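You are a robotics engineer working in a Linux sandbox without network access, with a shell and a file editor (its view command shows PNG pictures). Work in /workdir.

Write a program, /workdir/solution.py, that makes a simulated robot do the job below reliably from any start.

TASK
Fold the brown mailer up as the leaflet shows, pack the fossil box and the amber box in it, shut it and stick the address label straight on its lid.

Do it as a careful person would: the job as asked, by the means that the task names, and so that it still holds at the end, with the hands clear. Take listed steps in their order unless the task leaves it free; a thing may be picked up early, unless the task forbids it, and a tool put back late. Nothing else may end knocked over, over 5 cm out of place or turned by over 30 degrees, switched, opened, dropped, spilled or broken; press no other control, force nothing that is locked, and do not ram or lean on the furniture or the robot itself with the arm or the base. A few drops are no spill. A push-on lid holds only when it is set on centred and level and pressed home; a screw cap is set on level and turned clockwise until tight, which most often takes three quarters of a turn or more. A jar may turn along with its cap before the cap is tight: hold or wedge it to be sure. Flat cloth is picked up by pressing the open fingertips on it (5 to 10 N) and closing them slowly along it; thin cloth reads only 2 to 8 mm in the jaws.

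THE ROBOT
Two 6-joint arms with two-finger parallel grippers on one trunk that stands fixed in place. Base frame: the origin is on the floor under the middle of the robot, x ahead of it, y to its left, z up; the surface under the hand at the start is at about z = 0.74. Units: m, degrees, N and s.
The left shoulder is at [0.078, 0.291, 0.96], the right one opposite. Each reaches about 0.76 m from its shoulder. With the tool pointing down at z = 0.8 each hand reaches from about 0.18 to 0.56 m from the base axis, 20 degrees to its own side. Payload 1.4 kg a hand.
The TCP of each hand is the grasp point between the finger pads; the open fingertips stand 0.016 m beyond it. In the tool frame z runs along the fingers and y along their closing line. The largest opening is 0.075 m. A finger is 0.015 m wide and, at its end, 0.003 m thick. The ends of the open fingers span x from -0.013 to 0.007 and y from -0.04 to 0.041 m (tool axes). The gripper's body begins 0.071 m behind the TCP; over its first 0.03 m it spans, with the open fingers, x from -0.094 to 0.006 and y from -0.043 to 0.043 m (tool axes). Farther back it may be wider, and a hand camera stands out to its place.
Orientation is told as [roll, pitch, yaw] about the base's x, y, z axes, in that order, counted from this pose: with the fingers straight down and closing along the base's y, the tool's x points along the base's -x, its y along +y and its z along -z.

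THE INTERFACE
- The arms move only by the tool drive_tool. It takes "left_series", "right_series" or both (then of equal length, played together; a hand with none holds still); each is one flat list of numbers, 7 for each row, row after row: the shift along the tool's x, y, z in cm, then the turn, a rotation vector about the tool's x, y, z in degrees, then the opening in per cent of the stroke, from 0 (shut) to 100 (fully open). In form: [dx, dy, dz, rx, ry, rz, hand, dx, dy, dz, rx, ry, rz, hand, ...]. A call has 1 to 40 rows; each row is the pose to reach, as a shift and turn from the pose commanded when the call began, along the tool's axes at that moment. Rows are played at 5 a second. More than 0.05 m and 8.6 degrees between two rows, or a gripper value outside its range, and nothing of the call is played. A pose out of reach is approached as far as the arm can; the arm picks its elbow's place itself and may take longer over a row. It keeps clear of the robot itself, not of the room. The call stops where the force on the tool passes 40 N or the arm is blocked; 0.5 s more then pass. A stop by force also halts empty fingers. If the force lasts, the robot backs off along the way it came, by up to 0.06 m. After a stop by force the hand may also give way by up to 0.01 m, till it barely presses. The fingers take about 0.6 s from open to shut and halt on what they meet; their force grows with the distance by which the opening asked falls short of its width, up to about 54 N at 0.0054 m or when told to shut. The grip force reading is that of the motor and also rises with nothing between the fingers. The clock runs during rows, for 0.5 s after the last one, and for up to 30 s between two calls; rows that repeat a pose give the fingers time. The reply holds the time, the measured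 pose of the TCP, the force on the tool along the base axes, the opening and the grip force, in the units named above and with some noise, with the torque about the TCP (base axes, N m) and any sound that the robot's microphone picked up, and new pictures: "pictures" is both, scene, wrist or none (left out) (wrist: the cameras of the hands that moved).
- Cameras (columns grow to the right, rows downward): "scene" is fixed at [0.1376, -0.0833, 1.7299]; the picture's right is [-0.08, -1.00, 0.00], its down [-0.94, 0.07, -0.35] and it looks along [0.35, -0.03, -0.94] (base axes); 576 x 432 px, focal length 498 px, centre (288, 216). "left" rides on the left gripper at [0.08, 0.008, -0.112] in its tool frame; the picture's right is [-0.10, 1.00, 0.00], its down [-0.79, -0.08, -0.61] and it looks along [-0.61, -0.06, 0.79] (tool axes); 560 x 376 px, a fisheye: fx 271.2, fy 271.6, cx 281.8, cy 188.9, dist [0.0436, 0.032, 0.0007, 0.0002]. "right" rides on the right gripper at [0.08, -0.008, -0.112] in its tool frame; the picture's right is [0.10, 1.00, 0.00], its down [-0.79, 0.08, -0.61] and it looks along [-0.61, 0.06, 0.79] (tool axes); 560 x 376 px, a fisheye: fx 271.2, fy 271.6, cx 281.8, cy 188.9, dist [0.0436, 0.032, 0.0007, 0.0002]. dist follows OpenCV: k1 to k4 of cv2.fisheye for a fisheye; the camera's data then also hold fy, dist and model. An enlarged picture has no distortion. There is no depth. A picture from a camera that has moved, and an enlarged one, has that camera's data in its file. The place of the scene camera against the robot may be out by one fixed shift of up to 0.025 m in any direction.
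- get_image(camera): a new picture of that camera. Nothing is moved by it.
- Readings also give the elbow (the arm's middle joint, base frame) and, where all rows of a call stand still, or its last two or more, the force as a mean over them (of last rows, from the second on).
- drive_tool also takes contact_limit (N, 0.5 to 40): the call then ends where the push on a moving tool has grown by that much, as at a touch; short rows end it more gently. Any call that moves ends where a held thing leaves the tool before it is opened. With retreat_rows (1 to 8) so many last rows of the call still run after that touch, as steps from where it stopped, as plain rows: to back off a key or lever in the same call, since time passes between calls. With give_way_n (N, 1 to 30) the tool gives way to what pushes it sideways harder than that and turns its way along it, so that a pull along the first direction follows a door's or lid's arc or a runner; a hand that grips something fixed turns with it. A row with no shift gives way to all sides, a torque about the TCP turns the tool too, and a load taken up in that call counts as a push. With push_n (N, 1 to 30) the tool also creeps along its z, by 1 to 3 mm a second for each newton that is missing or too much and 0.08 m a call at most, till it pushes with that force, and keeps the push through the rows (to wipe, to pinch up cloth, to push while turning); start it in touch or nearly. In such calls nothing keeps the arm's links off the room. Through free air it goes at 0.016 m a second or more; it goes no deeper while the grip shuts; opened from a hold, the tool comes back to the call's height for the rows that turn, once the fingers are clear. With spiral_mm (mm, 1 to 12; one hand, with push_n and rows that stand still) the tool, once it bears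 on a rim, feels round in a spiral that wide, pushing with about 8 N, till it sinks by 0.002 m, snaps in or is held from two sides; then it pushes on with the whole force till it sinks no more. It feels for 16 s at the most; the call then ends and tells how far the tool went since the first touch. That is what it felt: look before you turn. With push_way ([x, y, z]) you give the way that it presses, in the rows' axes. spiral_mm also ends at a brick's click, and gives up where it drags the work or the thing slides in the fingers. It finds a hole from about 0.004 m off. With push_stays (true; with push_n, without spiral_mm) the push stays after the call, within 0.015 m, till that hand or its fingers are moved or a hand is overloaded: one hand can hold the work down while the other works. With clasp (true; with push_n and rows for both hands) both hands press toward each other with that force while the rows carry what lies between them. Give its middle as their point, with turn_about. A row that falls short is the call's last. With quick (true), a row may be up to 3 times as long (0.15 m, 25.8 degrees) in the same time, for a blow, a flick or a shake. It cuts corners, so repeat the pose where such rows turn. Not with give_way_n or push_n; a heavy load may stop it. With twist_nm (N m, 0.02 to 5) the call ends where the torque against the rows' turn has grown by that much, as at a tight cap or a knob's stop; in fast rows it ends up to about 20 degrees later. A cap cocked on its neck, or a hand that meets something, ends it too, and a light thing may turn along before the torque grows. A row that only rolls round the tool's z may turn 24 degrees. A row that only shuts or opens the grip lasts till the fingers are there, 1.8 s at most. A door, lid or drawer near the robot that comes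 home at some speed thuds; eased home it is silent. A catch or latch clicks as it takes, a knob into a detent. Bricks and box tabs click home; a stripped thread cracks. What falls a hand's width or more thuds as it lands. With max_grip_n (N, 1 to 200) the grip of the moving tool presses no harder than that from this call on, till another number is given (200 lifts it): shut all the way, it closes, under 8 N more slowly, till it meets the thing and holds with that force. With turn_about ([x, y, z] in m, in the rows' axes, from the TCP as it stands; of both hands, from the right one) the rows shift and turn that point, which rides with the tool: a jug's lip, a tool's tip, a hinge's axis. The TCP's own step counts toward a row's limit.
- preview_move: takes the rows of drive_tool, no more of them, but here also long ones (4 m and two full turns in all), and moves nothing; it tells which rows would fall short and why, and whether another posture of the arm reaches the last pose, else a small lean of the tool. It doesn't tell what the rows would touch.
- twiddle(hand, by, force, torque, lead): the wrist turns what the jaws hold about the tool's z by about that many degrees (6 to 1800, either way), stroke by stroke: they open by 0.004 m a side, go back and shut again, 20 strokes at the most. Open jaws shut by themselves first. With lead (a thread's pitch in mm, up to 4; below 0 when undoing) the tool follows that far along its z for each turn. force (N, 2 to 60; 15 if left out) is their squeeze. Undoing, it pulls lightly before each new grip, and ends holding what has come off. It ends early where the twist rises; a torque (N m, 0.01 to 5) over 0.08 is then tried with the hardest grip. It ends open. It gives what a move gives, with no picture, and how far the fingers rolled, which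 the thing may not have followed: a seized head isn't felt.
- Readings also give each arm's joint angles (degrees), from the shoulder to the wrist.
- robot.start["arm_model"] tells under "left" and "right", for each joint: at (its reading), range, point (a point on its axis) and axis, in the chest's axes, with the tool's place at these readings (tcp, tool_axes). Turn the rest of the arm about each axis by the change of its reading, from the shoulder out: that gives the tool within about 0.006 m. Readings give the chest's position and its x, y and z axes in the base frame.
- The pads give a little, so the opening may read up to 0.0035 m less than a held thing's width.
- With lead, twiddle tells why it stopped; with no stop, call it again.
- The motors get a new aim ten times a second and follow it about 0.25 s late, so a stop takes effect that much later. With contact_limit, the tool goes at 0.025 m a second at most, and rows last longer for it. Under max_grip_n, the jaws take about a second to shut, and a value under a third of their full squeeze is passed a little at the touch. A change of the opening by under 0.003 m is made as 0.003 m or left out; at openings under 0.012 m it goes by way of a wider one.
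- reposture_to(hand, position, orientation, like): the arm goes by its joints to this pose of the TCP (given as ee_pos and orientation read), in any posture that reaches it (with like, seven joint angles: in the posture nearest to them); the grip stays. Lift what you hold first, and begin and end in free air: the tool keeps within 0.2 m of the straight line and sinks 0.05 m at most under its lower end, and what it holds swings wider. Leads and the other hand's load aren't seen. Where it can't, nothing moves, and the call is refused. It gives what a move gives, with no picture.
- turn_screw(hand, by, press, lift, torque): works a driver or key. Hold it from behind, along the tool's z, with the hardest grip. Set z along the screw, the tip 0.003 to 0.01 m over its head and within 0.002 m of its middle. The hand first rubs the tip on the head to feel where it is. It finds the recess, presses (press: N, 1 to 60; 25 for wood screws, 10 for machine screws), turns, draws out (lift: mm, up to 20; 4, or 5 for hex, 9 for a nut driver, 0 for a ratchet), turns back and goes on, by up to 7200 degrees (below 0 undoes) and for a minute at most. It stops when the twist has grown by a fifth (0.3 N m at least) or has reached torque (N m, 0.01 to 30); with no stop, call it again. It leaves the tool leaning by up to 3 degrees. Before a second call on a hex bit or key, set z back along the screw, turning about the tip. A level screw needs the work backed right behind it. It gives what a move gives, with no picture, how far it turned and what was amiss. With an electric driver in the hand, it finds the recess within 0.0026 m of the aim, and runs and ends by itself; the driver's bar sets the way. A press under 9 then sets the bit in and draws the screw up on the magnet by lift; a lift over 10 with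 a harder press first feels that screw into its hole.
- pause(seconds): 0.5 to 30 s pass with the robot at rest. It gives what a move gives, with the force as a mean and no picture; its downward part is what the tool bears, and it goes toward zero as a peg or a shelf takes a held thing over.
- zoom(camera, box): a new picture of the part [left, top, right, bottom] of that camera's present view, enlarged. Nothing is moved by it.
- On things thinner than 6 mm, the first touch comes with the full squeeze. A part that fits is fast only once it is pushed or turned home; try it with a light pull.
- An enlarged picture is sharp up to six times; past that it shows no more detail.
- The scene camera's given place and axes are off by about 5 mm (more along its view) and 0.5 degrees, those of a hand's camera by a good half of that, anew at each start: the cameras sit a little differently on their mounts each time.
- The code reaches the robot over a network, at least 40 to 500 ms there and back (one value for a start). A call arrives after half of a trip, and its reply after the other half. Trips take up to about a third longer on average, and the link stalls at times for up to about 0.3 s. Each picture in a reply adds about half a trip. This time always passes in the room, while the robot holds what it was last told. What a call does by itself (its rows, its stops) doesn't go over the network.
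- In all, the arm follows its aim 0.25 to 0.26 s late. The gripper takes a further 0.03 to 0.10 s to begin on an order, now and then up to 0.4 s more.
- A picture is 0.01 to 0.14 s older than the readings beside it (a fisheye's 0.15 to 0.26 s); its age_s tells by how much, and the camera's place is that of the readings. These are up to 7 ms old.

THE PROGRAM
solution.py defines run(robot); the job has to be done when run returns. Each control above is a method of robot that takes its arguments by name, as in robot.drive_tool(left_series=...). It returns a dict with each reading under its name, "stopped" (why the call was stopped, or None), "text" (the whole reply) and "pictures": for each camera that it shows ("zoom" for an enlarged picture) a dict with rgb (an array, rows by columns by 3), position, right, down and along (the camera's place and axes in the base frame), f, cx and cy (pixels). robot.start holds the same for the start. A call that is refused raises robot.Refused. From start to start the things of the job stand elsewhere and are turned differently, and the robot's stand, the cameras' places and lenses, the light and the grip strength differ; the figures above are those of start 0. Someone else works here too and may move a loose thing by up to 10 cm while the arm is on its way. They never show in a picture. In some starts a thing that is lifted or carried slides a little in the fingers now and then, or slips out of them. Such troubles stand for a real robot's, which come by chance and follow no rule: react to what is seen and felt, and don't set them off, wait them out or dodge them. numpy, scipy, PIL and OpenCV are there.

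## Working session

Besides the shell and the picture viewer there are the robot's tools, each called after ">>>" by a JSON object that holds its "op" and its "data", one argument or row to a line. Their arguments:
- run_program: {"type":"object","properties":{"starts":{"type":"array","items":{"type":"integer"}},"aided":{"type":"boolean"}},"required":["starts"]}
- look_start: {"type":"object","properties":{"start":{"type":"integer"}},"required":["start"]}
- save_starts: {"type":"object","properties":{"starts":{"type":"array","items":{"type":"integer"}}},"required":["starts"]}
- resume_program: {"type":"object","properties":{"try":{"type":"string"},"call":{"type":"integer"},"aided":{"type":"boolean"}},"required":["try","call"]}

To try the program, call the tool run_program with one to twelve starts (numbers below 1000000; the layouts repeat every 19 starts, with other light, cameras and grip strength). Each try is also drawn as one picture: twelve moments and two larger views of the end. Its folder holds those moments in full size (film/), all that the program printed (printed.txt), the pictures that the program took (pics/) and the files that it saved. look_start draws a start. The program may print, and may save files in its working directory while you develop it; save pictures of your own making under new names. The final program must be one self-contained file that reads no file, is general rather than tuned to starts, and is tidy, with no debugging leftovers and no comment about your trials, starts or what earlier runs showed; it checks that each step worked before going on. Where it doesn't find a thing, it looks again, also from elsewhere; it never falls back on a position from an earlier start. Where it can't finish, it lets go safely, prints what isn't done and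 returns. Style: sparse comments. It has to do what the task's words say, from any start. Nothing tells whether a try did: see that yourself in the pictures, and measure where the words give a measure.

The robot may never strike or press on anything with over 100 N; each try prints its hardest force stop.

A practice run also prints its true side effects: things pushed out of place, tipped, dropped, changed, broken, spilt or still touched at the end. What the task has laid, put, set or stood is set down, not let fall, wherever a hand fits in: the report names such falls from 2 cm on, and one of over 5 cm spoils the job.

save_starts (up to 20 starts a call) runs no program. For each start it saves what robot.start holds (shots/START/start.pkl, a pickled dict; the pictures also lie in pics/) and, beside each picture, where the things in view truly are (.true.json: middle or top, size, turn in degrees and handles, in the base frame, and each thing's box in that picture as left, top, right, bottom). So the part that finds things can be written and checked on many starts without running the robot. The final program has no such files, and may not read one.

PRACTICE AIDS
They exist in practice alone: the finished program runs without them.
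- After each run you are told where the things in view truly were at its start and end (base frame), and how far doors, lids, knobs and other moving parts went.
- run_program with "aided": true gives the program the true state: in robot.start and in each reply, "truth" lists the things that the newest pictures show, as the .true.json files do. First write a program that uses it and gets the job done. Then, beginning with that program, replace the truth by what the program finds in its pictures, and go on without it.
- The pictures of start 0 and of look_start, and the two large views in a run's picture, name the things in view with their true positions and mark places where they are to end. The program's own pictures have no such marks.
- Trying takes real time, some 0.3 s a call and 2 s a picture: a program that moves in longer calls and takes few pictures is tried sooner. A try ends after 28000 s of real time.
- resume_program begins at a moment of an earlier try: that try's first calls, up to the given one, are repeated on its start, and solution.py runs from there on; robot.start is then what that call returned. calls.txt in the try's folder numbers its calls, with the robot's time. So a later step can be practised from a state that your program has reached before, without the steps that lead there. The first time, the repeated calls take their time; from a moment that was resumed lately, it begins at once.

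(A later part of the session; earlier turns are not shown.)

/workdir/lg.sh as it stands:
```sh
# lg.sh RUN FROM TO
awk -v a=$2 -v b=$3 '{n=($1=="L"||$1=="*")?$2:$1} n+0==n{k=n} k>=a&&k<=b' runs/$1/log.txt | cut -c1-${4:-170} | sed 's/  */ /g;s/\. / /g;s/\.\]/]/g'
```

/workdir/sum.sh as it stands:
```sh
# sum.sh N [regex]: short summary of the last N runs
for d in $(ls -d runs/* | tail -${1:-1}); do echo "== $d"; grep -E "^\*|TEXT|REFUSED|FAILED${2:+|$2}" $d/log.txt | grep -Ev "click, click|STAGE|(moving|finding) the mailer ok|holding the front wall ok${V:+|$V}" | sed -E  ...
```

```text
truly, at the start (base frame, m): brown mailer middle [0.475, -0.048, 0.741], turned -95.0 degrees; fossil box middle [0.562, 0.297, 0.753], turned -102.0 degrees; brown mailer inside top [0.479, -0.049, 0.743], turned -95.0 degrees; amber box middle [0.468, 0.318, 0.753], turned -102.0 degrees; address label middle [0.549, -0.262, 0.815], turned -97.0 degrees; brown mailer right front ear middle [0.384, -0.147, 0.741], turned to -0.0 degrees (shut 90.0, open 0.0); brown mailer front wall middle [0.392, -0.041, 0.741], turned to 0.0 degrees (shut 90.0, open 0.0); brown mailer left front ear middle [0.402, 0.064, 0.741], turned to -0.0 degrees (shut 90.0, open 0.0); brown mailer right outer wall middle [0.465, -0.163, 0.741], turned to -0.0 degrees (shut 90.0, open 0.0); brown mailer right wall top middle [0.463, -0.196, 0.741], turned to 0.0 degrees (shut 90.0, open 0.0); brown mailer left wall top middle [0.487, 0.1, 0.741], turned to 0.0 degrees (shut 90.0, open 0.0); brown mailer left inner wall middle [0.49, 0.132, 0.741], turned to 0.0 degrees (shut 90.0, open 0.0); brown mailer left outer wall middle [0.484, 0.067, 0.741], turned to -0.0 degrees (shut 90.0, open 0.0); brown mailer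 right inner wall middle [0.46, -0.228, 0.741], turned to 0.0 degrees (shut 90.0, open 0.0); brown mailer right back ear middle [0.548, -0.161, 0.741], turned to 0.0 degrees (shut 90.0, open 0.0); brown mailer back wall middle [0.558, -0.055, 0.741], turned to -0.0 degrees (shut 90.0, open 0.0)
truly, at the end (base frame, m): brown mailer middle [0.423, 0.003, 0.741], turned -82.0 degrees; fossil box middle [0.562, 0.297, 0.753], turned -102.0 degrees; brown mailer inside top [0.427, 0.004, 0.743], turned -82.0 degrees; amber box middle [0.468, 0.318, 0.753], turned -102.0 degrees; address label middle [0.549, -0.262, 0.815], turned -97.0 degrees; brown mailer right front ear middle [0.382, -0.109, 0.77], turned to 0.1 degrees (shut 90.0, open 0.0); brown mailer front wall middle [0.368, -0.004, 0.771], turned to 87.4 degrees (shut 90.0, open 0.0); brown mailer right outer wall middle [0.438, -0.111, 0.742], turned to 0.7 degrees (shut 90.0, open 0.0); brown mailer right wall top middle [0.443, -0.144, 0.742], turned to 0.1 degrees (shut 90.0, open 0.0); brown mailer right back ear middle [0.499, -0.093, 0.769], turned to -10.8 degrees (shut 90.0, open 0.0); brown mailer right inner wall middle [0.447, -0.176, 0.743], turned to 0.1 degrees (shut 90.0, open 0.0); brown mailer back wall middle [0.481, 0.011, 0.771], turned to 81.7 degrees (shut 90.0, open 0.0); brown mailer left front ear middle [0.38, 0.083, 0.771], turned to 84.4 degrees (shut 90.0, open 0.0); brown mailer right lid wing middle [0.505, -0.083, 0.852], turned to 0.0 degrees (shut 90.0, open 0.0); brown mailer lid middle [0.492, 0.012, 0.852], turned to 0.7 degrees (shut 90.0, open 0.0); brown mailer left inner wall middle [0.41, 0.097, 0.803], turned to 71.9 degrees (shut 90.0, open 0.0)
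truly, parts that move: brown mailer right front ear turns from 90 (shut) to 0 (open) degrees: -0 at the start, -0 to 0.1 on the way, 0.1 at the end; brown mailer front wall turns from 90 (shut) to 0 (open) degrees: 0 at the start, 0 to 98.8 on the way, 87.4 at the end; brown mailer left front ear turns from 90 (shut) to 0 (open) degrees: -0 at the start, -1.3 to 144.7 on the way, 84.4 at the end; brown mailer right outer wall turns from 90 (shut) to 0 (open) degrees: -0 at the start, -0 to 2.8 on the way, 0.7 at the end; brown mailer right wall top turns from 90 (shut) to 0 (open) degrees: 0 at the start, -0.2 to 0.7 on the way, 0.1 at the end; brown mailer left wall top turns from 90 (shut) to 0 (open) degrees: 0 at the start, 0 to 71.2 on the way, 39.4 at the end; brown mailer left inner wall turns from 90 (shut) to 0 (open) degrees: 0 at the start, -2.8 to 120.2 on the way, 71.9 at the end; brown mailer left outer wall turns from 90 (shut) to 0 (open) degrees: -0 at the start, -0 to 90.4 on the way, 51.5 at the end

start 32: the program ran to its end; ended at 1394 s after 480 calls; force stops 0; side effects: swap amber broken; picture: runs/090_start32/film.png
truly, at the start (base frame, m): brown mailer middle [0.353, 0.064, 0.741], turned -125.0 degrees; fossil box middle [0.448, 0.352, 0.753], turned -109.0 degrees; brown mailer inside top [0.357, 0.062, 0.743], turned -125.0 degrees; amber box middle [0.357, 0.382, 0.753], turned -109.0 degrees; address label middle [0.393, -0.28, 0.815], turned -77.0 degrees; brown mailer right outer wall middle [0.287, -0.031, 0.741], turned to -0.0 degrees (shut 90.0, open 0.0); brown mailer right wall top middle [0.269, -0.058, 0.741], turned to 0.0 degrees (shut 90.0, open 0.0); brown mailer right inner wall middle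 [0.25, -0.084, 0.741], turned to 0.0 degrees (shut 90.0, open 0.0); brown mailer right front ear middle [0.225, 0.024, 0.741], turned to -0.0 degrees (shut 90.0, open 0.0); brown mailer right back ear middle [0.36, -0.07, 0.741], turned to 0.0 degrees (shut 90.0, open 0.0); brown mailer front wall middle [0.285, 0.112, 0.741], turned to 0.0 degrees (shut 90.0, open 0.0); brown mailer left front ear middle [0.346, 0.198, 0.741], turned to -0.0 degrees (shut 90.0, open 0.0); brown mailer back wall middle [0.422, 0.017, 0.741], turned to -0.0 degrees (shut 90.0, open 0.0); swap tray middle [0.403, 0.367, 0.746], turned -109.0 degrees; brown mailer right lid wing middle [0.435, -0.109, 0.741], turned to 0.0 degrees (shut 90.0, open 0.0); brown mailer left wall top middle [0.438, 0.186, 0.741], turned to 0.0 degrees (shut 90.0, open 0.0)
truly, at the end (base frame, m): brown mailer middle [0.419, 0.065, 0.741], turned -62.0 degrees; address label middle [0.433, 0.046, 0.8], turned -62.0 degrees; swap tray middle [0.403, 0.367, 0.746], turned -109.0 degrees; label feeder middle [0.438, -0.27, 0.777], turned -77.0 degrees
truly, parts that move: brown mailer right outer wall turns from 90 (shut) to 0 (open) degrees: -0 at the start, -0 to 90.4 on the way, 89.6 at the end; brown mailer right wall top turns from 90 (shut) to 0 (open) degrees: 0 at the start, 0 to 99.3 on the way, 80.3 at the end; brown mailer right inner wall turns from 90 (shut) to 0 (open) degrees: 0 at the start, -4.8 to 113.3 on the way, 98.9 at the end; brown mailer right front ear turns from 90 (shut) to 0 (open) degrees: -0 at the start, -0 to 145.2 on the way, 89.5 at the end; brown mailer right back ear turns from 90 (shut) to 0 (open) degrees: 0 at the start, -22.2 to 148.2 on the way, 89.5 at the end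; brown mailer front wall turns from 90 (shut) to 0 (open) degrees: 0 at the start, 0 to 95.6 on the way, 89.2 at the end; brown mailer left front ear turns from 90 (shut) to 0 (open) degrees: -0 at the start, -4.1 to 144.4 on the way, 89.5 at the end; brown mailer back wall turns from 90 (shut) to 0 (open) degrees: -0 at the start, -0 to 145.8 on the way, 91.2 at the end

start 33: the program ran to its end; ended at 1366 s after 465 calls; force stops 0; side effects: swap amber broken; picture: runs/090_start33/film.png
truly, at the start (base frame, m): brown mailer middle [0.35, -0.08, 0.741], turned -81.0 degrees; fossil box middle [0.437, 0.269, 0.753], turned -97.0 degrees; brown mailer inside top [0.354, -0.08, 0.743], turned -81.0 degrees; amber box middle [0.341, 0.281, 0.753], turned -97.0 degrees; address label middle [0.481, -0.313, 0.815], turned -114.0 degrees; brown mailer left inner wall middle [0.321, 0.098, 0.741], turned to 0.0 degrees (shut 90.0, open 0.0); brown mailer left wall top middle [0.327, 0.066, 0.741], turned to 0.0 degrees (shut 90.0, open 0.0); brown mailer left outer wall middle [0.332, 0.034, 0.741], turned to -0.0 degrees (shut 90.0, open 0.0); brown mailer left front ear middle [0.252, 0.012, 0.741], turned to -0.0 degrees (shut 90.0, open 0.0); brown mailer left back ear middle [0.414, 0.038, 0.741], turned to 0.0 degrees (shut 90.0, open 0.0); brown mailer right front ear middle [0.286, -0.198, 0.741], turned to -0.0 degrees (shut 90.0, open 0.0); swap tray middle [0.389, 0.275, 0.746], turned -97.0 degrees; brown mailer front wall middle [0.268, -0.093, 0.741], turned to 0.0 degrees (shut 90.0, open 0.0); brown mailer right outer wall middle [0.368, -0.194, 0.741], turned to -0.0 degrees (shut 90.0, open 0.0); brown mailer left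 lid wing middle [0.499, 0.041, 0.741], turned to 0.0 degrees (shut 90.0, open 0.0); brown mailer right wall top middle [0.373, -0.227, 0.741], turned to 0.0 degrees (shut 90.0, open 0.0)
truly, at the end (base frame, m): brown mailer middle [0.4, 0.03, 0.741], turned -60.0 degrees; address label middle [0.417, 0.017, 0.8], turned -61.0 degrees; swap tray middle [0.389, 0.275, 0.746], turned -97.0 degrees; label feeder middle [0.522, -0.332, 0.777], turned -114.0 degrees
truly, parts that move: brown mailer left inner wall turns from 90 (shut) to 0 (open) degrees: 0 at the start, -3.9 to 113.1 on the way, 99.2 at the end; brown mailer left wall top turns from 90 (shut) to 0 (open) degrees: 0 at the start, 0 to 91 on the way, 80 at the end; brown mailer left outer wall turns from 90 (shut) to 0 (open) degrees: -0 at the start, -0 to 90.4 on the way, 89.6 at the end; brown mailer left front ear turns from 90 (shut) to 0 (open) degrees: -0 at the start, -1.4 to 147.5 on the way, 89.5 at the end; brown mailer left back ear turns from 90 (shut) to 0 (open) degrees: 0 at the start, -22.8 to 151.9 on the way, 89.5 at the end; brown mailer right front ear turns from 90 (shut) to 0 (open) degrees: -0 at the start, -0 to 142.2 on the way, 89.5 at the end; brown mailer front wall turns from 90 (shut) to 0 (open) degrees: 0 at the start, 0 to 99.5 on the way, 89.2 at the end; brown mailer right outer wall turns from 90 (shut) to 0 (open) degrees: -0 at the start, -0 to 90.4 on the way, 89.6 at the end

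start 34: the program ran to its end; ended at 1292 s after 473 calls; force stops 0; side effects: none; picture: runs/090_start34/film.png
truly, at the start (base frame, m): brown mailer middle [0.359, -0.015, 0.741], turned -81.0 degrees; fossil box middle [0.484, 0.263, 0.753], turned -87.0 degrees; brown mailer inside top [0.363, -0.015, 0.743], turned -81.0 degrees; amber box middle [0.388, 0.258, 0.753], turned -87.0 degrees; address label middle [0.444, -0.408, 0.815], turned -64.0 degrees; brown mailer right front ear middle [0.295, -0.133, 0.741], turned to -0.0 degrees (shut 90.0, open 0.0); brown mailer left wall top middle [0.335, 0.131, 0.741], turned to 0.0 degrees (shut 90.0, open 0.0); brown mailer left inner wall middle [0.33, 0.163, 0.741], turned to 0.0 degrees (shut 90.0, open 0.0); brown mailer left outer wall middle [0.341, 0.099, 0.741], turned to -0.0 degrees (shut 90.0, open 0.0); brown mailer right outer wall middle [0.378, -0.129, 0.741], turned to -0.0 degrees (shut 90.0, open 0.0); brown mailer left front ear middle [0.261, 0.076, 0.741], turned to -0.0 degrees (shut 90.0, open 0.0); brown mailer right wall top middle [0.383, -0.162, 0.741], turned to 0.0 degrees (shut 90.0, open 0.0); brown mailer front wall middle [0.277, -0.028, 0.741], turned to 0.0 degrees (shut 90.0, open 0.0); brown mailer right inner wall middle [0.388, -0.194, 0.741], turned to 0.0 degrees (shut 90.0, open 0.0); brown mailer left back ear middle [0.423, 0.103, 0.741], turned to 0.0 degrees (shut 90.0, open 0.0); brown mailer right back ear middle [0.457, -0.107, 0.741], turned to 0.0 degrees (shut 90.0, open 0.0)
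truly, at the end (base frame, m): brown mailer middle [0.409, 0.023, 0.741], turned -59.0 degrees; address label middle [0.426, 0.008, 0.8], turned -59.0 degrees; label feeder middle [0.485, -0.388, 0.777], turned -64.0 degrees
truly, parts that move: brown mailer right front ear turns from 90 (shut) to 0 (open) degrees: -0 at the start, -0 to 147.6 on the way, 89.5 at the end; brown mailer left wall top turns from 90 (shut) to 0 (open) degrees: 0 at the start, 0 to 99 on the way, 81.4 at the end; brown mailer left inner wall turns from 90 (shut) to 0 (open) degrees: 0 at the start, -4.5 to 112.5 on the way, 97.8 at the end; brown mailer left outer wall turns from 90 (shut) to 0 (open) degrees: -0 at the start, -0 to 90.4 on the way, 89.6 at the end; brown mailer right outer wall turns from 90 (shut) to 0 (open) degrees: -0 at the start, -0.2 to 90.4 on the way, 89.6 at the end; brown mailer left front ear turns from 90 (shut) to 0 (open) degrees: -0 at the start, -2.4 to 143.8 on the way, 89.5 at the end; brown mailer right wall top turns from 90 (shut) to 0 (open) degrees: 0 at the start, -0.1 to 99.2 on the way, 80.9 at the end; brown mailer front wall turns from 90 (shut) to 0 (open) degrees: 0 at the start, 0 to 96.9 on the way, 89.4 at the end

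start 35: the program ran to its end; ended at 1080 s after 401 calls; force stops 1, the hardest at 40 N; side effects: amber box was let fall 4 cm into its place; picture: runs/090_start35/film.png
truly, at the start (base frame, m): brown mailer middle [0.285, -0.122, 0.741], turned -100.0 degrees; fossil box middle [0.41, 0.236, 0.753], turned 73.0 degrees; brown mailer inside top [0.289, -0.122, 0.743], turned -100.0 degrees; amber box middle [0.502, 0.208, 0.753], turned 73.0 degrees; address label middle [0.399, -0.413, 0.815], turned -62.0 degrees; brown mailer left inner wall middle [0.316, 0.056, 0.741], turned to 0.0 degrees (shut 90.0, open 0.0); brown mailer left wall top middle [0.311, 0.024, 0.741], turned to 0.0 degrees (shut 90.0, open 0.0); brown mailer left outer wall middle [0.305, -0.008, 0.741], turned to -0.0 degrees (shut 90.0, open 0.0); brown mailer left back ear middle [0.384, -0.031, 0.741], turned to 0.0 degrees (shut 90.0, open 0.0); brown mailer left front ear middle [0.223, -0.003, 0.741], turned to -0.0 degrees (shut 90.0, open 0.0); brown mailer right back ear middle [0.347, -0.241, 0.741], turned to 0.0 degrees (shut 90.0, open 0.0); brown mailer right outer wall middle [0.265, -0.236, 0.741], turned to -0.0 degrees (shut 90.0, open 0.0); brown mailer right wall top middle [0.259, -0.268, 0.741], turned to 0.0 degrees (shut 90.0, open 0.0); swap tray middle [0.456, 0.222, 0.746], turned 73.0 degrees; brown mailer right inner wall middle [0.254, -0.3, 0.741], turned to 0.0 degrees (shut 90.0, open 0.0); brown mailer left lid wing middle [0.465, -0.056, 0.741], turned to 0.0 degrees (shut 90.0, open 0.0)
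truly, at the end (base frame, m): brown mailer middle [0.387, -0.025, 0.741], turned -60.0 degrees; fossil box middle [0.414, -0.037, 0.751], turned 30.0 degrees; brown mailer inside top [0.391, -0.023, 0.743], turned -60.0 degrees; amber box middle [0.566, 0.197, 0.768], turned 76.0 degrees; address label middle [0.399, -0.413, 0.815], turned -62.0 degrees; label feeder middle [0.44, -0.391, 0.777], turned -62.0 degrees
truly, parts that move: brown mailer left inner wall turns from 90 (shut) to 0 (open) degrees: 0 at the start, -4.5 to 110.7 on the way, 98.6 at the end; brown mailer left wall top turns from 90 (shut) to 0 (open) degrees: 0 at the start, 0 to 99.1 on the way, 80.6 at the end; brown mailer left outer wall turns from 90 (shut) to 0 (open) degrees: -0 at the start, -0 to 90.4 on the way, 89.6 at the end; brown mailer left back ear turns from 90 (shut) to 0 (open) degrees: 0 at the start, -25.2 to 147.9 on the way, 89.5 at the end; brown mailer left front ear turns from 90 (shut) to 0 (open) degrees: -0 at the start, -3.4 to 145.7 on the way, 89.5 at the end; brown mailer right back ear turns from 90 (shut) to 0 (open) degrees: 0 at the start, -25.2 to 157.4 on the way, 89.5 at the end; brown mailer right outer wall turns from 90 (shut) to 0 (open) degrees: -0 at the start, -0 to 90.4 on the way, 89.6 at the end; brown mailer right wall top turns from 90 (shut) to 0 (open) degrees: 0 at the start, -0.2 to 99.1 on the way, 80.9 at the end
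packing the amber box: the amber box is not where it was
packing the amber box: stopped in row 5 (left hand): the force on the tool passed its limit at 40 N (the readings are from after the stop); the commanded pose is now the measured one
packing the amber box: the fingers hold 0.0 mm
packing the amber box: the fingers hold 50.8 mm
packing the amber box: the amber box is not to be seen

start 37: the program ran to its end; ended at 1369 s after 477 calls; force stops 0; side effects: none; picture: runs/090_start37/film.png
truly, at the start (base frame, m): brown mailer middle [0.463, -0.018, 0.741], turned -79.0 degrees; fossil box middle [0.625, 0.304, 0.753], turned -72.0 degrees; brown mailer inside top [0.467, -0.017, 0.743], turned -79.0 degrees; amber box middle [0.534, 0.275, 0.753], turned -72.0 degrees; address label middle [0.51, -0.305, 0.815], turned -104.0 degrees; brown mailer left inner wall middle [0.429, 0.159, 0.741], turned to 0.0 degrees (shut 90.0, open 0.0); brown mailer front wall middle [0.381, -0.034, 0.741], turned to 0.0 degrees (shut 90.0, open 0.0); brown mailer right front ear middle [0.402, -0.138, 0.741], turned to -0.0 degrees (shut 90.0, open 0.0); brown mailer left wall top middle [0.435, 0.128, 0.741], turned to 0.0 degrees (shut 90.0, open 0.0); brown mailer left outer wall middle [0.441, 0.095, 0.741], turned to -0.0 degrees (shut 90.0, open 0.0); brown mailer left front ear middle [0.362, 0.071, 0.741], turned to -0.0 degrees (shut 90.0, open 0.0); brown mailer right outer wall middle [0.484, -0.132, 0.741], turned to -0.0 degrees (shut 90.0, open 0.0); brown mailer left back ear middle [0.524, 0.102, 0.741], turned to 0.0 degrees (shut 90.0, open 0.0); brown mailer right wall top middle [0.49, -0.164, 0.741], turned to 0.0 degrees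 (shut 90.0, open 0.0); brown mailer right inner wall middle [0.497, -0.196, 0.741], turned to 0.0 degrees (shut 90.0, open 0.0); swap tray middle [0.58, 0.29, 0.746], turned -72.0 degrees
truly, at the end (base frame, m): address label middle [0.51, -0.305, 0.815], turned -104.0 degrees
truly, parts that move: brown mailer left inner wall turns from 90 (shut) to 0 (open) degrees: 0 at the start, -3 to 113.2 on the way, 98 at the end; brown mailer front wall turns from 90 (shut) to 0 (open) degrees: 0 at the start, 0 to 96.9 on the way, 89.2 at the end; brown mailer right front ear turns from 90 (shut) to 0 (open) degrees: -0 at the start, -0 to 138.9 on the way, 89.5 at the end; brown mailer left wall top turns from 90 (shut) to 0 (open) degrees: 0 at the start, 0 to 99 on the way, 81.2 at the end; brown mailer left outer wall turns from 90 (shut) to 0 (open) degrees: -0 at the start, -0 to 90.4 on the way, 89.6 at the end; brown mailer left front ear turns from 90 (shut) to 0 (open) degrees: -0 at the start, -1.3 to 141.5 on the way, 89.5 at the end; brown mailer right outer wall turns from 90 (shut) to 0 (open) degrees: -0 at the start, -0 to 90.4 on the way, 89.6 at the end; brown mailer left back ear turns from 90 (shut) to 0 (open) degrees: 0 at the start, -21.5 to 153 on the way, 89.5 at the end
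packing the amber box: the fingers hold 0.0 mm
sticking the label on: [ 539. -347.  836.] is out of reach for the right arm

start 38: the program ran to its end; ended at 1044 s after 390 calls; force stops 1, the hardest at 40 N; side effects: swap fossil is still touched; picture: runs/090_start38/film.png
truly, at the start (base frame, m): brown mailer middle [0.432, -0.033, 0.741], turned -110.0 degrees; fossil box middle [0.532, 0.252, 0.753], turned -103.0 degrees; brown mailer inside top [0.436, -0.034, 0.743], turned -110.0 degrees; amber box middle [0.438, 0.273, 0.753], turned -103.0 degrees; address label middle [0.471, -0.367, 0.815], turned -55.0 degrees; brown mailer right front ear middle [0.319, -0.105, 0.741], turned to -0.0 degrees (shut 90.0, open 0.0); brown mailer left front ear middle [0.39, 0.095, 0.741], turned to -0.0 degrees (shut 90.0, open 0.0); brown mailer right outer wall middle [0.394, -0.141, 0.741], turned to -0.0 degrees (shut 90.0, open 0.0); brown mailer right wall top middle [0.383, -0.172, 0.741], turned to 0.0 degrees (shut 90.0, open 0.0); brown mailer right inner wall middle [0.372, -0.203, 0.741], turned to 0.0 degrees (shut 90.0, open 0.0); brown mailer front wall middle [0.354, -0.005, 0.741], turned to 0.0 degrees (shut 90.0, open 0.0); brown mailer left outer wall middle [0.471, 0.076, 0.741], turned to -0.0 degrees (shut 90.0, open 0.0); brown mailer right back ear middle [0.474, -0.16, 0.741], turned to 0.0 degrees (shut 90.0, open 0.0); brown mailer left wall top middle [0.482, 0.107, 0.741], turned to 0.0 degrees (shut 90.0, open 0.0); brown mailer left inner wall middle [0.493, 0.138, 0.741], turned to 0.0 degrees (shut 90.0, open 0.0); brown mailer back wall middle [0.511, -0.061, 0.741], turned to -0.0 degrees (shut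 90.0, open 0.0)
truly, at the end (base frame, m): brown mailer middle [0.494, -0.011, 0.795], turned -104.0 degrees; fossil box middle [0.186, 0.551, 0.96], turned -149.0 degrees; brown mailer inside top [0.496, -0.011, 0.791], turned -104.0 degrees; amber box middle [0.442, 0.277, 0.753], turned -102.0 degrees; address label middle [0.471, -0.367, 0.815], turned -55.0 degrees; label feeder middle [0.508, -0.341, 0.777], turned -55.0 degrees
truly, parts that move: brown mailer right front ear turns from 90 (shut) to 0 (open) degrees: -0 at the start, -0 to 140.6 on the way, 89.5 at the end; brown mailer left front ear turns from 90 (shut) to 0 (open) degrees: -0 at the start, -2.5 to 143.9 on the way, 89.5 at the end; brown mailer right outer wall turns from 90 (shut) to 0 (open) degrees: -0 at the start, -0 to 90.4 on the way, 89.6 at the end; brown mailer right wall top turns from 90 (shut) to 0 (open) degrees: 0 at the start, -0.2 to 99.2 on the way, 80.5 at the end; brown mailer right inner wall turns from 90 (shut) to 0 (open) degrees: 0 at the start, -4.1 to 113 on the way, 98.7 at the end; brown mailer front wall turns from 90 (shut) to 0 (open) degrees: 0 at the start, 0 to 95.6 on the way, 90.6 at the end; brown mailer left outer wall turns from 90 (shut) to 0 (open) degrees: -0 at the start, -0 to 90.4 on the way, 89.6 at the end; brown mailer right back ear turns from 90 (shut) to 0 (open) degrees: 0 at the start, -21.1 to 156.5 on the way, 89.5 at the end
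packing the fossil box: stopped in row 6 (left hand): the force on the tool passed its limit at 40 N (the readings are from after the stop); the commanded pose is now the measured one
packing the fossil box: the fingers hold 0.0 mm
packing the fossil box: the mailer is not where it was
packing the fossil box: the fossil box is not to be seen
packing the fossil box: the fossil box is not to be seen

start 46: the program ran to its end; ended at 955 s after 384 calls; force stops 1, the hardest at 40 N; side effects: none; picture: runs/090_start46/film.png
truly, at the start (base frame, m): brown mailer middle [0.336, -0.003, 0.741], turned -83.0 degrees; fossil box middle [0.473, 0.338, 0.753], turned 25.0 degrees; brown mailer inside top [0.34, -0.003, 0.743], turned -83.0 degrees; amber box middle [0.513, 0.251, 0.753], turned 25.0 degrees; address label middle [0.447, -0.294, 0.815], turned -124.0 degrees; brown mailer right front ear middle [0.268, -0.119, 0.741], turned to -0.0 degrees (shut 90.0, open 0.0); brown mailer front wall middle [0.254, -0.013, 0.741], turned to 0.0 degrees (shut 90.0, open 0.0); brown mailer left inner wall middle [0.314, 0.176, 0.741], turned to 0.0 degrees (shut 90.0, open 0.0); brown mailer left wall top middle [0.318, 0.144, 0.741], turned to 0.0 degrees (shut 90.0, open 0.0); brown mailer right outer wall middle [0.35, -0.118, 0.741], turned to -0.0 degrees (shut 90.0, open 0.0); brown mailer left back ear middle [0.405, 0.112, 0.741], turned to 0.0 degrees (shut 90.0, open 0.0); brown mailer left outer wall middle [0.322, 0.111, 0.741], turned to -0.0 degrees (shut 90.0, open 0.0); brown mailer right wall top middle [0.354, -0.151, 0.741], turned to 0.0 degrees (shut 90.0, open 0.0); brown mailer right inner wall middle [0.358, -0.183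, 0.741], turned to 0.0 degrees (shut 90.0, open 0.0); swap tray middle [0.493, 0.294, 0.746], turned 25.0 degrees; brown mailer left lid wing middle [0.489, 0.112, 0.741], turned to 0.0 degrees (shut 90.0, open 0.0)
truly, at the end (base frame, m): brown mailer middle [0.362, 0.031, 0.741], turned -63.0 degrees; fossil box middle [0.385, 0.025, 0.751], turned 27.0 degrees; brown mailer inside top [0.365, 0.033, 0.743], turned -63.0 degrees; amber box middle [0.513, 0.251, 0.753], turned 25.0 degrees; address label middle [0.447, -0.294, 0.815], turned -124.0 degrees; label feeder middle [0.484, -0.319, 0.777], turned -124.0 degrees; yellow t-shirt middle [0.606, -0.525, 0.785], its own corners (two of the hem, then the upper outer ends) [[0.604, -0.588, 0.747], [0.601, -0.536, 0.746], [0.702, -0.469, 0.746], [0.523, -0.574, 0.746]], the middle of its top edge [0.63, -0.472, 0.761], 16% lying open; brown mailer left lid wing middle [0.374, 0.145, 0.853], turned to -1.3 degrees (shut 90.0, open 0.0); washing trug middle [0.61, -0.527, 0.775], turned -90.0 degrees
truly, parts that move: brown mailer right front ear turns from 90 (shut) to 0 (open) degrees: -0 at the start, -0 to 145.7 on the way, 89.5 at the end; brown mailer front wall turns from 90 (shut) to 0 (open) degrees: 0 at the start, 0 to 95.3 on the way, 89.8 at the end; brown mailer left inner wall turns from 90 (shut) to 0 (open) degrees: 0 at the start, -3.4 to 114.5 on the way, 100.8 at the end; brown mailer left wall top turns from 90 (shut) to 0 (open) degrees: 0 at the start, 0 to 79.9 on the way, 78.4 at the end; brown mailer right outer wall turns from 90 (shut) to 0 (open) degrees: -0 at the start, -0 to 90.4 on the way, 89.6 at the end; brown mailer left back ear turns from 90 (shut) to 0 (open) degrees: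 0 at the start, -23.6 to 151 on the way, 89.5 at the end; brown mailer left outer wall turns from 90 (shut) to 0 (open) degrees: -0 at the start, -0 to 90.5 on the way, 89.6 at the end; brown mailer right wall top turns from 90 (shut) to 0 (open) degrees: 0 at the start, -0.1 to 99.3 on the way, 80.4 at the end
packing the amber box: stopped in row 5 (left hand): the arm was blocked (hand on something outside); the commanded pose is now the measured one
packing the amber box: stopped in row 5 (left hand): the force on the tool passed its limit at 40 N (the readings are from after the stop); the commanded pose is now the measured one
holding the front wall: [322. 191. 753.] is out of reach for the right arm
holding the front wall: [322. 191. 753.] is out of reach for the right arm
holding the front wall: [322. 191. 753.] is out of reach for the right arm

start 49: the program ran to its end; ended at 1327 s after 502 calls; force stops 1, the hardest at 40 N; side effects: swap amber broken; picture: runs/090_start49/film.png
truly, at the start (base frame, m): brown mailer middle [0.329, -0.05, 0.741], turned -71.0 degrees; fossil box middle [0.481, 0.287, 0.753], turned 1.0 degrees; brown mailer inside top [0.333, -0.048, 0.743], turned -71.0 degrees; amber box middle [0.483, 0.191, 0.753], turned 1.0 degrees; address label middle [0.415, -0.375, 0.815], turned -83.0 degrees; brown mailer left inner wall middle [0.271, 0.122, 0.741], turned to 0.0 degrees (shut 90.0, open 0.0); brown mailer left back ear middle [0.373, 0.077, 0.741], turned to 0.0 degrees (shut 90.0, open 0.0); brown mailer left wall top middle [0.282, 0.091, 0.741], turned to 0.0 degrees (shut 90.0, open 0.0); brown mailer left outer wall middle [0.292, 0.06, 0.741], turned to -0.0 degrees (shut 90.0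, open 0.0); brown mailer left lid wing middle [0.456, 0.094, 0.741], turned to 0.0 degrees (shut 90.0, open 0.0); swap tray middle [0.482, 0.239, 0.746], turned 1.0 degrees; brown mailer right front ear middle [0.285, -0.176, 0.741], turned to -0.0 degrees (shut 90.0, open 0.0); brown mailer right outer wall middle [0.366, -0.159, 0.741], turned to -0.0 degrees (shut 90.0, open 0.0); brown mailer front wall middle [0.25, -0.076, 0.741], turned to 0.0 degrees (shut 90.0, open 0.0); brown mailer right wall top middle [0.376, -0.19, 0.741], turned to 0.0 degrees (shut 90.0, open 0.0); brown mailer right inner wall middle [0.387, -0.221, 0.741], turned to 0.0 degrees (shut 90.0, open 0.0)
truly, at the end (base frame, m): brown mailer middle [0.396, 0.014, 0.741], turned -60.0 degrees; address label middle [0.408, -0.001, 0.8], turned -60.0 degrees; label feeder middle [0.46, -0.37, 0.777], turned -83.0 degrees; yellow t-shirt middle [0.606, -0.575, 0.785], its own corners (two of the hem, then the upper outer ends) [[0.604, -0.638, 0.747], [0.601, -0.586, 0.746], [0.702, -0.519, 0.746], [0.523, -0.624, 0.746]], the middle of its top edge [0.63, -0.522, 0.761], 16% lying open
truly, parts that move: brown mailer left inner wall turns from 90 (shut) to 0 (open) degrees: 0 at the start, -4.1 to 113.8 on the way, 99.5 at the end; brown mailer left back ear turns from 90 (shut) to 0 (open) degrees: 0 at the start, -22.1 to 150.8 on the way, 89.5 at the end; brown mailer left wall top turns from 90 (shut) to 0 (open) degrees: 0 at the start, 0 to 81.4 on the way, 79.7 at the end; brown mailer left outer wall turns from 90 (shut) to 0 (open) degrees: -0 at the start, -0 to 90.4 on the way, 89.6 at the end; brown mailer left lid wing turns from 90 (shut) to 0 (open) degrees: 0 at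 the start, -0.4 to 144.8 on the way, 89 at the end; brown mailer right front ear turns from 90 (shut) to 0 (open) degrees: -0 at the start, -0 to 142.6 on the way, 89.5 at the end; brown mailer right outer wall turns from 90 (shut) to 0 (open) degrees: -0 at the start, -0 to 90.4 on the way, 89.6 at the end; brown mailer front wall turns from 90 (shut) to 0 (open) degrees: 0 at the start, 0 to 94.7 on the way, 89.4 at the end
packing the fossil box: the fossil box is not where it was
```

```bash
cd /workdir; V=" ok " W=200 bash sum.sh 12 | grep -v "left the tool" | sed -E 's/stopped in row/row/;s/; the commanded.*//' | cut -c1-175
```

```text
== runs/090_start22
 TEXT ['heard: crack']
 L 364 scene FAILED 148/0.25 [376 -5 -18] err [-8.8 -8.3 -0.1] wingR=78
* 364 folding the right wing NOT OK [376 -5 -18] wingR=78
 L 375 scene FAILED 157/0.27 [377 -4 -18] err [-7.6 -6.9 -0.3] lid=-5(-1) wingR=87
 L 429 scene FAILED 34/0.21 address label [384 31 -85] err [-140 351 -50] 
 L 431 scene FAILED 34/0.21 address label [384 31 -85] err [-140 351 -50] 
 L 433 scene FAILED 34/0.21 address label [384 31 -85] err [-140 351 -50] 
* TROUBLE 433 sticking the label on : the label is not to be seen ['<lambda>']
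 L 439 left FAILED 13/0.03 [490 134 15] err [100.1 139.6 -16.2] tip [0 0 0] 
 L 440 left FAILED 14/0.04 [490 134 15] err [100.1 139.6 -16.2] tip [0 0 0] 
* TROUBLE 440 sticking the label on : the mailer is not where it was ['<lambda>', 'settle', 'slide']
 L 446 scene FAILED 73/0.20 [474 124 12] err [ 84 130 -19] 
* END 446 Unfinished('sticking the label on') [('rest', 1012), ('label_lid', 930), ('attempt', 1004), ('attempt', 593)]
* truth 
== runs/090_start23
 TEXT ['heard: crack']
* 545 sticking the label on NOT OK [398 11 29] 
* ALL DONE 584 1529.2
* truth 
== runs/090_start26
* 37 MOVED amber box [1 3 0]
* 181 MOVED fossil box [17 24 0]
* 181 MOVED amber box [ 5 24 0]
* 185 MOVED swap tray [12 26 0]
* 307 MOVED fossil box [-2 4 0]
* 307 MOVED amber box [-1 5 0]
 TEXT ['heard: crack']
 L 501 scene FAILED 13/0.04 [393 -6 28] err [ 163.1 -531.4 -90.5] lid=88(5) tuck=88(82) wingL=87(88) wingR=85(84) topR=82(94)
 L 503 scene FAILED 9/0.10 address label [ 381 -356 70] err [-2 3 63] 
 L 505 scene FAILED 10/0.11 address label [ 381 -356 70] err [-2 3 63] 
 L 507 scene FAILED 10/0.11 address label [ 381 -356 70] err [-2 3 63] 
* TROUBLE 507 sticking the label on : the label is not to be seen ['<lambda>']
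 L 511 scene FAILED 14/0.04 [393 -6 28] err [ 163.1 -530.4 -90.5] lid=91(5) tuck=88(82) wingL=92(88) wingR=92(84) topR=82(94)
 L 513 scene FAILED 9/0.10 address label [ 381 -356 70] err [-2 3 63] 
 L 515 scene FAILED 10/0.11 address label [ 381 -356 70] err [-2 3 63] 
 L 517 scene FAILED 10/0.11 address label [ 381 -356 70] err [-2 3 63] 
* TROUBLE 517 sticking the label on : the label is not to be seen ['<lambda>']
 L 521 scene FAILED 10/0.03 [393 -6 28] err [ 163.1 -530.4 -90.5] lid=91(5) tuck=88(82) wingL=92(88) wingR=92(84) topR=82(94)
* END 521 Unfinished('sticking the label on') [('rest', 1012), ('label_lid', 930), ('attempt', 1004), ('attempt', 593)]
* truth wingL=88 tuck=82 lid=5 topL=82 innerL=97 earBL=90 outerL=90 back=90 wingR=84 front=90 topR=94
== runs/090_start31
* 271 rolling the left side wall NOT OK [426 2 8] back=87(83) lid=-3 earFL=77 earBL=78 outerL=40(46) topL=55(19) innerL=45(1) earBR=-10(-11)
* 300 rolling the left side wall NOT OK [426 2 8] back=87 lid=-3 earFL=77(86) earBL=78 outerL=40(51) topL=55(39) innerL=45(70) earFR=3(0) earBR=-10(-11)
* 329 rolling the left side wall NOT OK [426 2 8] back=86 lid=-4 earFL=77(85) earBL=78 outerL=40(51) topL=55(40) innerL=45(71) earFR=3(0) earBR=-10(-11)
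* 358 rolling the left side wall NOT OK [427 2 8] back=86 lid=-4 earFL=77(85) earBL=78 outerL=40(51) topL=55(39) innerL=45(72) earFR=3(0) earBR=-10(-11)
* END 358 Unfinished('rolling the left side wall') [('fold_side', 817), ('work', 644), ('attempt', 1004), ('attempt', 593)]
* truth front=87 earBR=-11 back=82 earFL=84 innerL=72
== runs/090_start32
 TEXT ['heard: crack']
* ALL DONE 479 1393.5
* truth 
== runs/090_start33
* INJECT 209
 L 214 left FAILED 0/0.00 [429 -19 2] err [-1.4 5.1 1.9] tip [0 0 0] back=88(84) earFL=86(86) earBL=81 outerL=40 topL=55 innerL=45(60) earBR=-10(-10)
* 215 rolling the left side wall NOT OK [429 -19 2] back=88(84) lid=-3(1) earFL=86(86) earBL=81 outerL=50 topL=53 innerL=44(60) earBR=-9(-10)
 TEXT ['heard: crack']
* ALL DONE 464 1364.9
* truth 
== runs/090_start34
* INJECT 297
 L 302 right FAILED 0/0.00 [418 3 12] err [-8.1 -5.2 -0.5] tip [0 0 0] earFR=87(87) earBR=92 outerR=40 topR=55 innerR=45(59)
* 303 rolling the right side wall NOT OK [418 3 12] earFR=87(87) earBR=92 outerR=48 topR=54 innerR=44(59)
 L 356 left FAILED 14/0.22 amber box [414 32 12] err [ -0.7 -7.4 -91.8] tip [0 0 0] 
 L 360 scene FAILED 26/0.25 amber box [393 40 -70] err [ -22 1 -174] 
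* ALL DONE 472 1291.3
* truth 
== runs/090_start35
 L 342 left FAILED 14/0.20 amber box [514 201 72] err [ 12.4 -6.8 -90.9] tip [0 0 0] 
 L 343 left FAILED 15/0.22 amber box [514 201 72] err [ 12.4 -6.8 -90.9] tip [0 0 0] 
* TROUBLE 343 packing the amber box : the amber box is not where it was ['step', 'take_box']
 L 352 left FAILED 17/0.25 amber box [514 201 72] err [ 12.2 -6.8 -90.9] tip [0 0 0] 
 TEXT ['row 5 (left hand): the force on the tool passed its limit at 40 N ; ']
* TROUBLE 358 packing the amber box : row 5 (left hand): the force on the tool passed its limit at 40 N ; ['step', 'take_box', 'move', 'go']
* TROUBLE 372 packing the amber box : the fingers hold 0.0 mm ['step', 'take_box']
* TROUBLE 385 packing the amber box : the fingers hold 50.8 mm ['step', 'take_box']
* TROUBLE 396 packing the amber box : the amber box is not to be seen []
* END 400 Unfinished('packing the amber box') [('pack_boxes', 920), ('pack', 841), ('attempt', 1004), ('attempt', 593)]
* truth 
== runs/090_start37
 L 329 left FAILED 13/0.19 fossil box [410 95 -14] err [ -3.4 -4.8 -88.2] tip [0 0 0] 
* TROUBLE 342 packing the amber box : the fingers hold 0.0 mm ['step', 'take_box']
* TROUBLE 445 sticking the label on : [ 539 -347 836] is out of reach for the right arm ['<lambda>', 'take_label', 'swing', 'go']
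 L 476 scene FAILED 7/0.05 address label [434 63 31] err [-76.5 368.2 44.6] 
* 476 sticking the label on NOT OK [421 79 31] 
* END 476 Unfinished('sticking the label on') [('rest', 1012), ('label_lid', 930), ('attempt', 1004), ('attempt', 593)]
* truth 
== runs/090_start38
 TEXT ['row 6 (left hand): the force on the tool passed its limit at 40 N ; ']
* TROUBLE 338 packing the fossil box : row 6 (left hand): the force on the tool passed its limit at 40 N ; ['step', 'take_box', 'move', 'go']
 L 344 scene FAILED 27/0.06 [441 -2 42] err [81 -5 35] 
* TROUBLE 352 packing the fossil box : the fingers hold 0.0 mm ['step', 'take_box']
 L 357 scene FAILED 40/0.09 [441 -2 42] err [81 -5 35] 
 L 369 left FAILED 45/0.13 [441 -2 42] err [-50 19 50] tip [0 0 0] 
 L 370 left FAILED 36/0.11 [441 -2 42] err [-50 19 50] tip [0 0 0] 
* TROUBLE 370 packing the fossil box : the mailer is not where it was ['step', 'put_box']
 L 375 scene FAILED 70/0.17 [564 -44 21] err [ 70 -33 35] 
* TROUBLE 378 packing the fossil box : the fossil box is not to be seen []
 L 382 scene FAILED 35/0.09 [591 -29 60] err [ 97 -18 74] 
* TROUBLE 385 packing the fossil box : the fossil box is not to be seen []
 L 389 scene FAILED 38/0.10 [591 -29 60] err [ 97 -18 74] 
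* END 389 Unfinished('packing the fossil box') [('pack_boxes', 920), ('pack', 841), ('attempt', 1004), ('attempt', 593)]
* truth 
== runs/090_start46
 TEXT ['row 5 (left hand): the arm was blocked (hand on something outside); ']
* TROUBLE 347 packing the amber box : row 5 (left hand): the arm was blocked (hand on something outside); ['step', 'take_box', 'move', 'go']
 TEXT ['row 5 (left hand): the force on the tool passed its limit at 40 N ; ']
* TROUBLE 361 packing the amber box : row 5 (left hand): the force on the tool passed its limit at 40 N ; ['step', 'take_box', 'move', 'go']
 L 371 scene FAILED 45/0.13 [507 337 -60] err [145 306 -87] 
* TROUBLE 371 holding the front wall : [322 191 753] is out of reach for the right arm ['<lambda>', 'settle', 'take_front', 'swing', 'go']
 L 375 scene FAILED 46/0.14 [507 337 -60] err [145 306 -87] 
* TROUBLE 375 holding the front wall : [322 191 753] is out of reach for the right arm ['<lambda>', 'settle', 'take_front', 'swing', 'go']
 L 379 scene FAILED 48/0.14 [507 337 -60] err [145 306 -87] 
* TROUBLE 379 holding the front wall : [322 191 753] is out of reach for the right arm ['<lambda>', 'settle', 'take_front', 'swing', 'go']
 L 383 scene FAILED 49/0.14 [507 337 -60] err [145 306 -87] 
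* END 383 Unfinished('holding the front wall') [('fold_lid', 923), ('work', 644), ('attempt', 1004), ('attempt', 593)]
* truth 
== runs/090_start49
* 152 MOVED amber box [4 0 0]
 TEXT ['row 8 (right hand): the force on the tool passed its limit at 40 N ; ']
 L 347 left FAILED 11/0.13 fossil box [486 286 2] err [ -5.7 27.5 -89.9] tip [0 0 0] 
 L 348 left FAILED 9/0.11 fossil box [486 286 2] err [ -5.7 27.5 -89.9] tip [0 0 0] 
* TROUBLE 348 packing the fossil box : the fossil box is not where it was ['step', 'take_box']
 TEXT ['heard: crack']
* ALL DONE 501 1326.7
* truth 
```

```bash
cd /workdir; bash lg.sh 090_start35 338 372 150 | grep -v withdraw; echo; bash lg.sh 090_start37 332 343 150;echo; bash lg.sh 090_start38 322 345 150; echo;  bash lg.sh 090_start46 336 367 150| grep -v withdraw
```

```text
* 338 packing the fossil box ok [425 44 -1] 
 L 340 scene 95/0.68 amber box [514 201 72] err [ 12.4 -6.8 -90.9] 
 341 take_box<step l [ 86 153 85] err [-0 -0.7 3 ] F [ 0.3 0.2 -1 ] w 71.6
 L 342 left FAILED 14/0.20 amber box [514 201 72] err [ 12.4 -6.8 -90.9] tip [0 0 0] 
 L 343 left FAILED 15/0.22 amber box [514 201 72] err [ 12.4 -6.8 -90.9] tip [0 0 0] 
* TROUBLE 343 packing the amber box : the amber box is not where it was ['step', 'take_box']
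 L 348 scene 229/0.50 [427 42 -1] err [ 9.6 -4 -0.9] 
 L 350 scene 94/0.68 amber box [514 201 72] err [ 12.2 -6.8 -90.9] 
 351 take_box<step l [ 84 155 85] err [0.1 0.5 0.9] F [ 0.1 -0.1 -0.3] w 72.4
 L 352 left FAILED 17/0.25 amber box [514 201 72] err [ 12.2 -6.8 -90.9] tip [0 0 0] 
 L 353 left 19/0.28 amber box [514 201 72] err [ 11.9 -7.3 -90.9] tip [0.5 0.9 0.6] 
 354 take_box<step l [ 83 154 45] err [24.5 2 37.5] F [-0.1 0.1 -9.3] w 72.2
 L 355 left 23/0.32 amber box [514 201 72] err [ 11.7 -7 -90.9] tip [ 0.1 -1.2 -0.7] 
 TEXT ['stopped in row 5 (left hand): the force on the tool passed its limit at 40 N (the readings are from after the stop); the commanded pose is n
* TROUBLE 358 packing the amber box : stopped in row 5 (left hand): the force on the tool passed its limit at 40 N (the readings are from after the st
 L 364 scene 255/0.56 [401 -30 29] err [14.3 -4.7 -1.3] lid=-5
 L 366 scene 98/0.71 amber box [513 202 72] err [ 12.7 -6.4 -90.6] 
 367 take_box<step l [204 145 85] err [-15.8 14.4 -30.1] F [-0 -1.8 9.6] w 72.4
 L 368 left 52/0.75 amber box [512 202 72] err [ 12 -5.7 -90.6] tip [ 0.4 -1.5 0.3] 
 369 take_box<step l [204 146 45] err [-16.4 15.9 -15.7] F [ 1 -1.8 4.4] w 72.0
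 L 370 left 37/0.51 amber box [512 203 72] err [ 11.1 -5.5 -90.6] tip [-0.2 -0.1 0.2] 
 371 take_box<step l [204 146 12] err [ 2.9 -1.1 13.2] F [ 1 -0.2 -4.5] w 72.0
 372 take_box<step l [204 146 12] err [10 -6.2 14.1] F [-0.1 0.3 -3.7] w 0.0
* TROUBLE 372 packing the amber box : the fingers hold 0.0 mm ['step', 'take_box']

* 334 packing the fossil box ok [414 123 -14] 
 L 336 scene 99/0.88 amber box [528 267 -73] err [ -6.5 -7.8 -90.7] 
 337 take_box<step l [ 72 173 85] err [2.7 1.1 6.5] F [ 0.4 -0.3 -2 ] w 72.0
 L 338 left 68/0.96 amber box [528 267 -73] err [ -6.3 -7.8 -90.7] tip [-0.4 -0 -0.3] 
 339 take_box<step l [ 72 173 45] err [2.5 0.9 7.2] F [ 0.6 -0.3 -2.4] w 72.0
 L 340 left 70/0.93 amber box [528 267 -73] err [ -5.9 -8 -90.7] tip [ 0.3 -0.5 0.5] 
 341 take_box<step l [ 73 173 12] err [15.4 0.5 14.5] F [-0.6 0 -3.2] w 72.0
 342 take_box<step l [ 73 173 12] err [ 8.7 -3.7 13.8] F [ 0.4 0.4 -4 ] w 0.0
* TROUBLE 342 packing the amber box : the fingers hold 0.0 mm ['step', 'take_box']
 343 withdraw<recover l [ 73 173 12] err [12.7 -0.5 14.1] F [-0.2 0.1 -3.5] w 25.8

 322 carry<settle l [-58 45 36] err [ 1 1.4 -1.5] F [ -0.3 -0 -14.2] w 2.3
 L 323 scene 196/0.60 [412 42 -12] err [-1.9 2.6 0.5] 
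 L 324 left 187/0.57 [411 42 -12] err [-2.9 3.3 0.6] tip [ 1 0.5 -0.2] 
 325 carry<settle l [-54 46 36] err [-0.4 0.6 -2.1] F [ -0.2 0.2 -13.8] w 2.3
* 325 moving the mailer ok [411 42 -12] 
 326 let_go<pack_boxes l [-60 46 39] err [ 3.5 -0.7 1.7] F [-0.3 -0 -0.4] w 36.4
 327 let_go<pack_boxes l [-60 76 106] err [1.3 1.5 0.9] F [-0 -0.5 -0.6] w 36.4
 L 329 scene 229/0.55 [413 43 -13] err [-2.1 3 0.4] 
 L 331 scene 92/0.71 fossil box [529 254 77] err [-3.5 2 90.4] 
 332 take_box<step l [ 67 225 85] err [ 5.6 -0.1 8.7] F [-0.1 0.4 -2.4] w 72.4
 L 333 left 50/0.68 fossil box [529 255 77] err [-2.9 3.2 90.3] tip [ 0.2 -1.4 -0.1] 
 334 take_box<step l [ 67 227 45] err [33.2 -9.9 34.3] F [-1.2 2.4 -7.8] w 72.4
 L 335 left 46/0.61 fossil box [529 255 77] err [-3.1 3.3 90.2] tip [1.1 0.8 1.4] 
 TEXT ['stopped in row 6 (left hand): the force on the tool passed its limit at 40 N (the readings are from after the stop); the commanded pose is n
* TROUBLE 338 packing the fossil box : stopped in row 6 (left hand): the force on the tool passed its limit at 40 N (the readings are from after the s
 339 withdraw<recover l [ 93 235 33] err [-8.8 12.2 -2.8] F [ 0.6 -2.2 1 ] w 72.2
 342 withdraw<recover r [ -75 -636 211] err [ 0.9 -1.4 0 ] F [-0.1 0.2 0.2] w 40.1
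 L 344 scene FAILED 27/0.06 [441 -2 42] err [81 -5 35] 

 L 336 left 26/0.37 fossil box [420 60 1] err [ -3.1 -6 -91.2] tip [ 0.4 -0.5 0.6] 
 337 put_box<step l [-45 190 110] err [2.8 1 2.6] F [ 0.2 -0.3 -1.1] w 55.1
* 338 packing the fossil box ok [418 86 1] topL=82(78)
 L 340 scene 67/0.67 amber box [511 240 24] err [ -2.4 -10.5 -91.5] 
 341 take_box<step l [ 89 151 85] err [ 1.4 -1.5 1 ] F [-0.1 0.2 -0.1] w 72.0
 L 342 left 46/0.61 amber box [510 241 23] err [ -2.7 -10 -91.7] tip [-0.4 -0.2 -1 ] 
 343 take_box<step l [ 89 152 45] err [22.4 -4.9 25.9] F [ 0.8 0.4 -6.1] w 72.0
 L 344 left 58/0.65 amber box [509 241 23] err [ -3.7 -9.6 -91.7] tip [ 0.8 -1.1 0.4] 
 TEXT ['stopped in row 5 (left hand): the arm was blocked (hand on something outside); the commanded pose is now the measured one']
* TROUBLE 347 packing the amber box : stopped in row 5 (left hand): the arm was blocked (hand on something outside); the commanded pose is now the mea
 L 352 scene 213/0.62 [418 85 1] err [-4.1 -7.4 -1.1] 
 L 354 scene 68/0.68 amber box [511 240 23] err [ -2.5 -10.6 -91.5] 
 355 take_box<step l [ 90 152 85] err [-14.1 2.6 -13.2] F [ 0.1 -0.2 3.5] w 72.0
 L 356 left 36/0.51 amber box [510 241 23] err [ -2.5 -9.8 -91.5] tip [ 0.8 -1.4 0.9] 
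 357 take_box<step l [ 90 153 45] err [32.6 -3 24.2] F [-3.6 -0.1 -1.4] w 72.0
 L 358 left 48/0.74 amber box [511 241 23] err [ -2 -9.6 -91.6] tip [ 0.1 -0.2 0.5] 
 TEXT ['stopped in row 5 (left hand): the force on the tool passed its limit at 40 N (the readings are from after the stop); the commanded pose is n
* TROUBLE 361 packing the amber box : stopped in row 5 (left hand): the force on the tool passed its limit at 40 N (the readings are from after the st
 L 367 scene 128/0.36 [493 298 23] err [130.7 267.1 -3.8] 
```

```bash
cd /workdir; cat tmp/vt.py; cat tmp/draw.py
```

```text
import sys,pickle,glob
sys.path.insert(0,'/workdir')
from vis import *
np.set_printoptions(precision=1,suppress=True,linewidth=200)
run=sorted(glob.glob('runs/'+sys.argv[1]+'*'))[-1];sc=float(sys.argv[2]);ims=[]
for n in sys.argv[3:]:
    raw,C0,y0,S,y,name=pickle.load(open(f'{run}/fit_{int(n):03d}.pkl','rb'));c=Cam(raw);y,H,k=fit_thing(c,C0,y0,S,name);print(n,y,k,np.sqrt(np.diag(S)),np.sqrt(np.diag(inv(H+inv(S)))))
    im=cv2.resize(c.rgb[:,:,::-1],None,fx=sc,fy=sc)
    for yy,col in((y0,(0,0,255)),(y,(0,255,0))):
        for u in Block(c,C0,yy,name).uv:cv2.circle(im,tuple(np.round((u+.5)*sc-.5).astype(int)),1,col,-1)
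    ims.append(cv2.copyMakeBorder(im,0,int(432*sc)+1-im.shape[0],0,0,0))
cv2.imwrite('tmp/a.png',np.hstack(ims))
def draw(cam,C0,y,sc=2):
    im=cv2.resize(cam.rgb[:,:,::-1],None,fx=sc,fy=sc,interpolation=cv2.INTER_CUBIC);o=Outline(cam,C0,y);off,g,_=o.match(2)
    for u,k,hit in zip(o.uv,o.on_card,(g>.5)&(abs(off)<1.5)):
        cv2.circle(im,tuple(np.round((u+.5)*sc-.5).astype(int)),2 if hit else 1,((255,255,0),(0,255,0))[int(k)] if hit else(0,0,255),-1)
    return im
```

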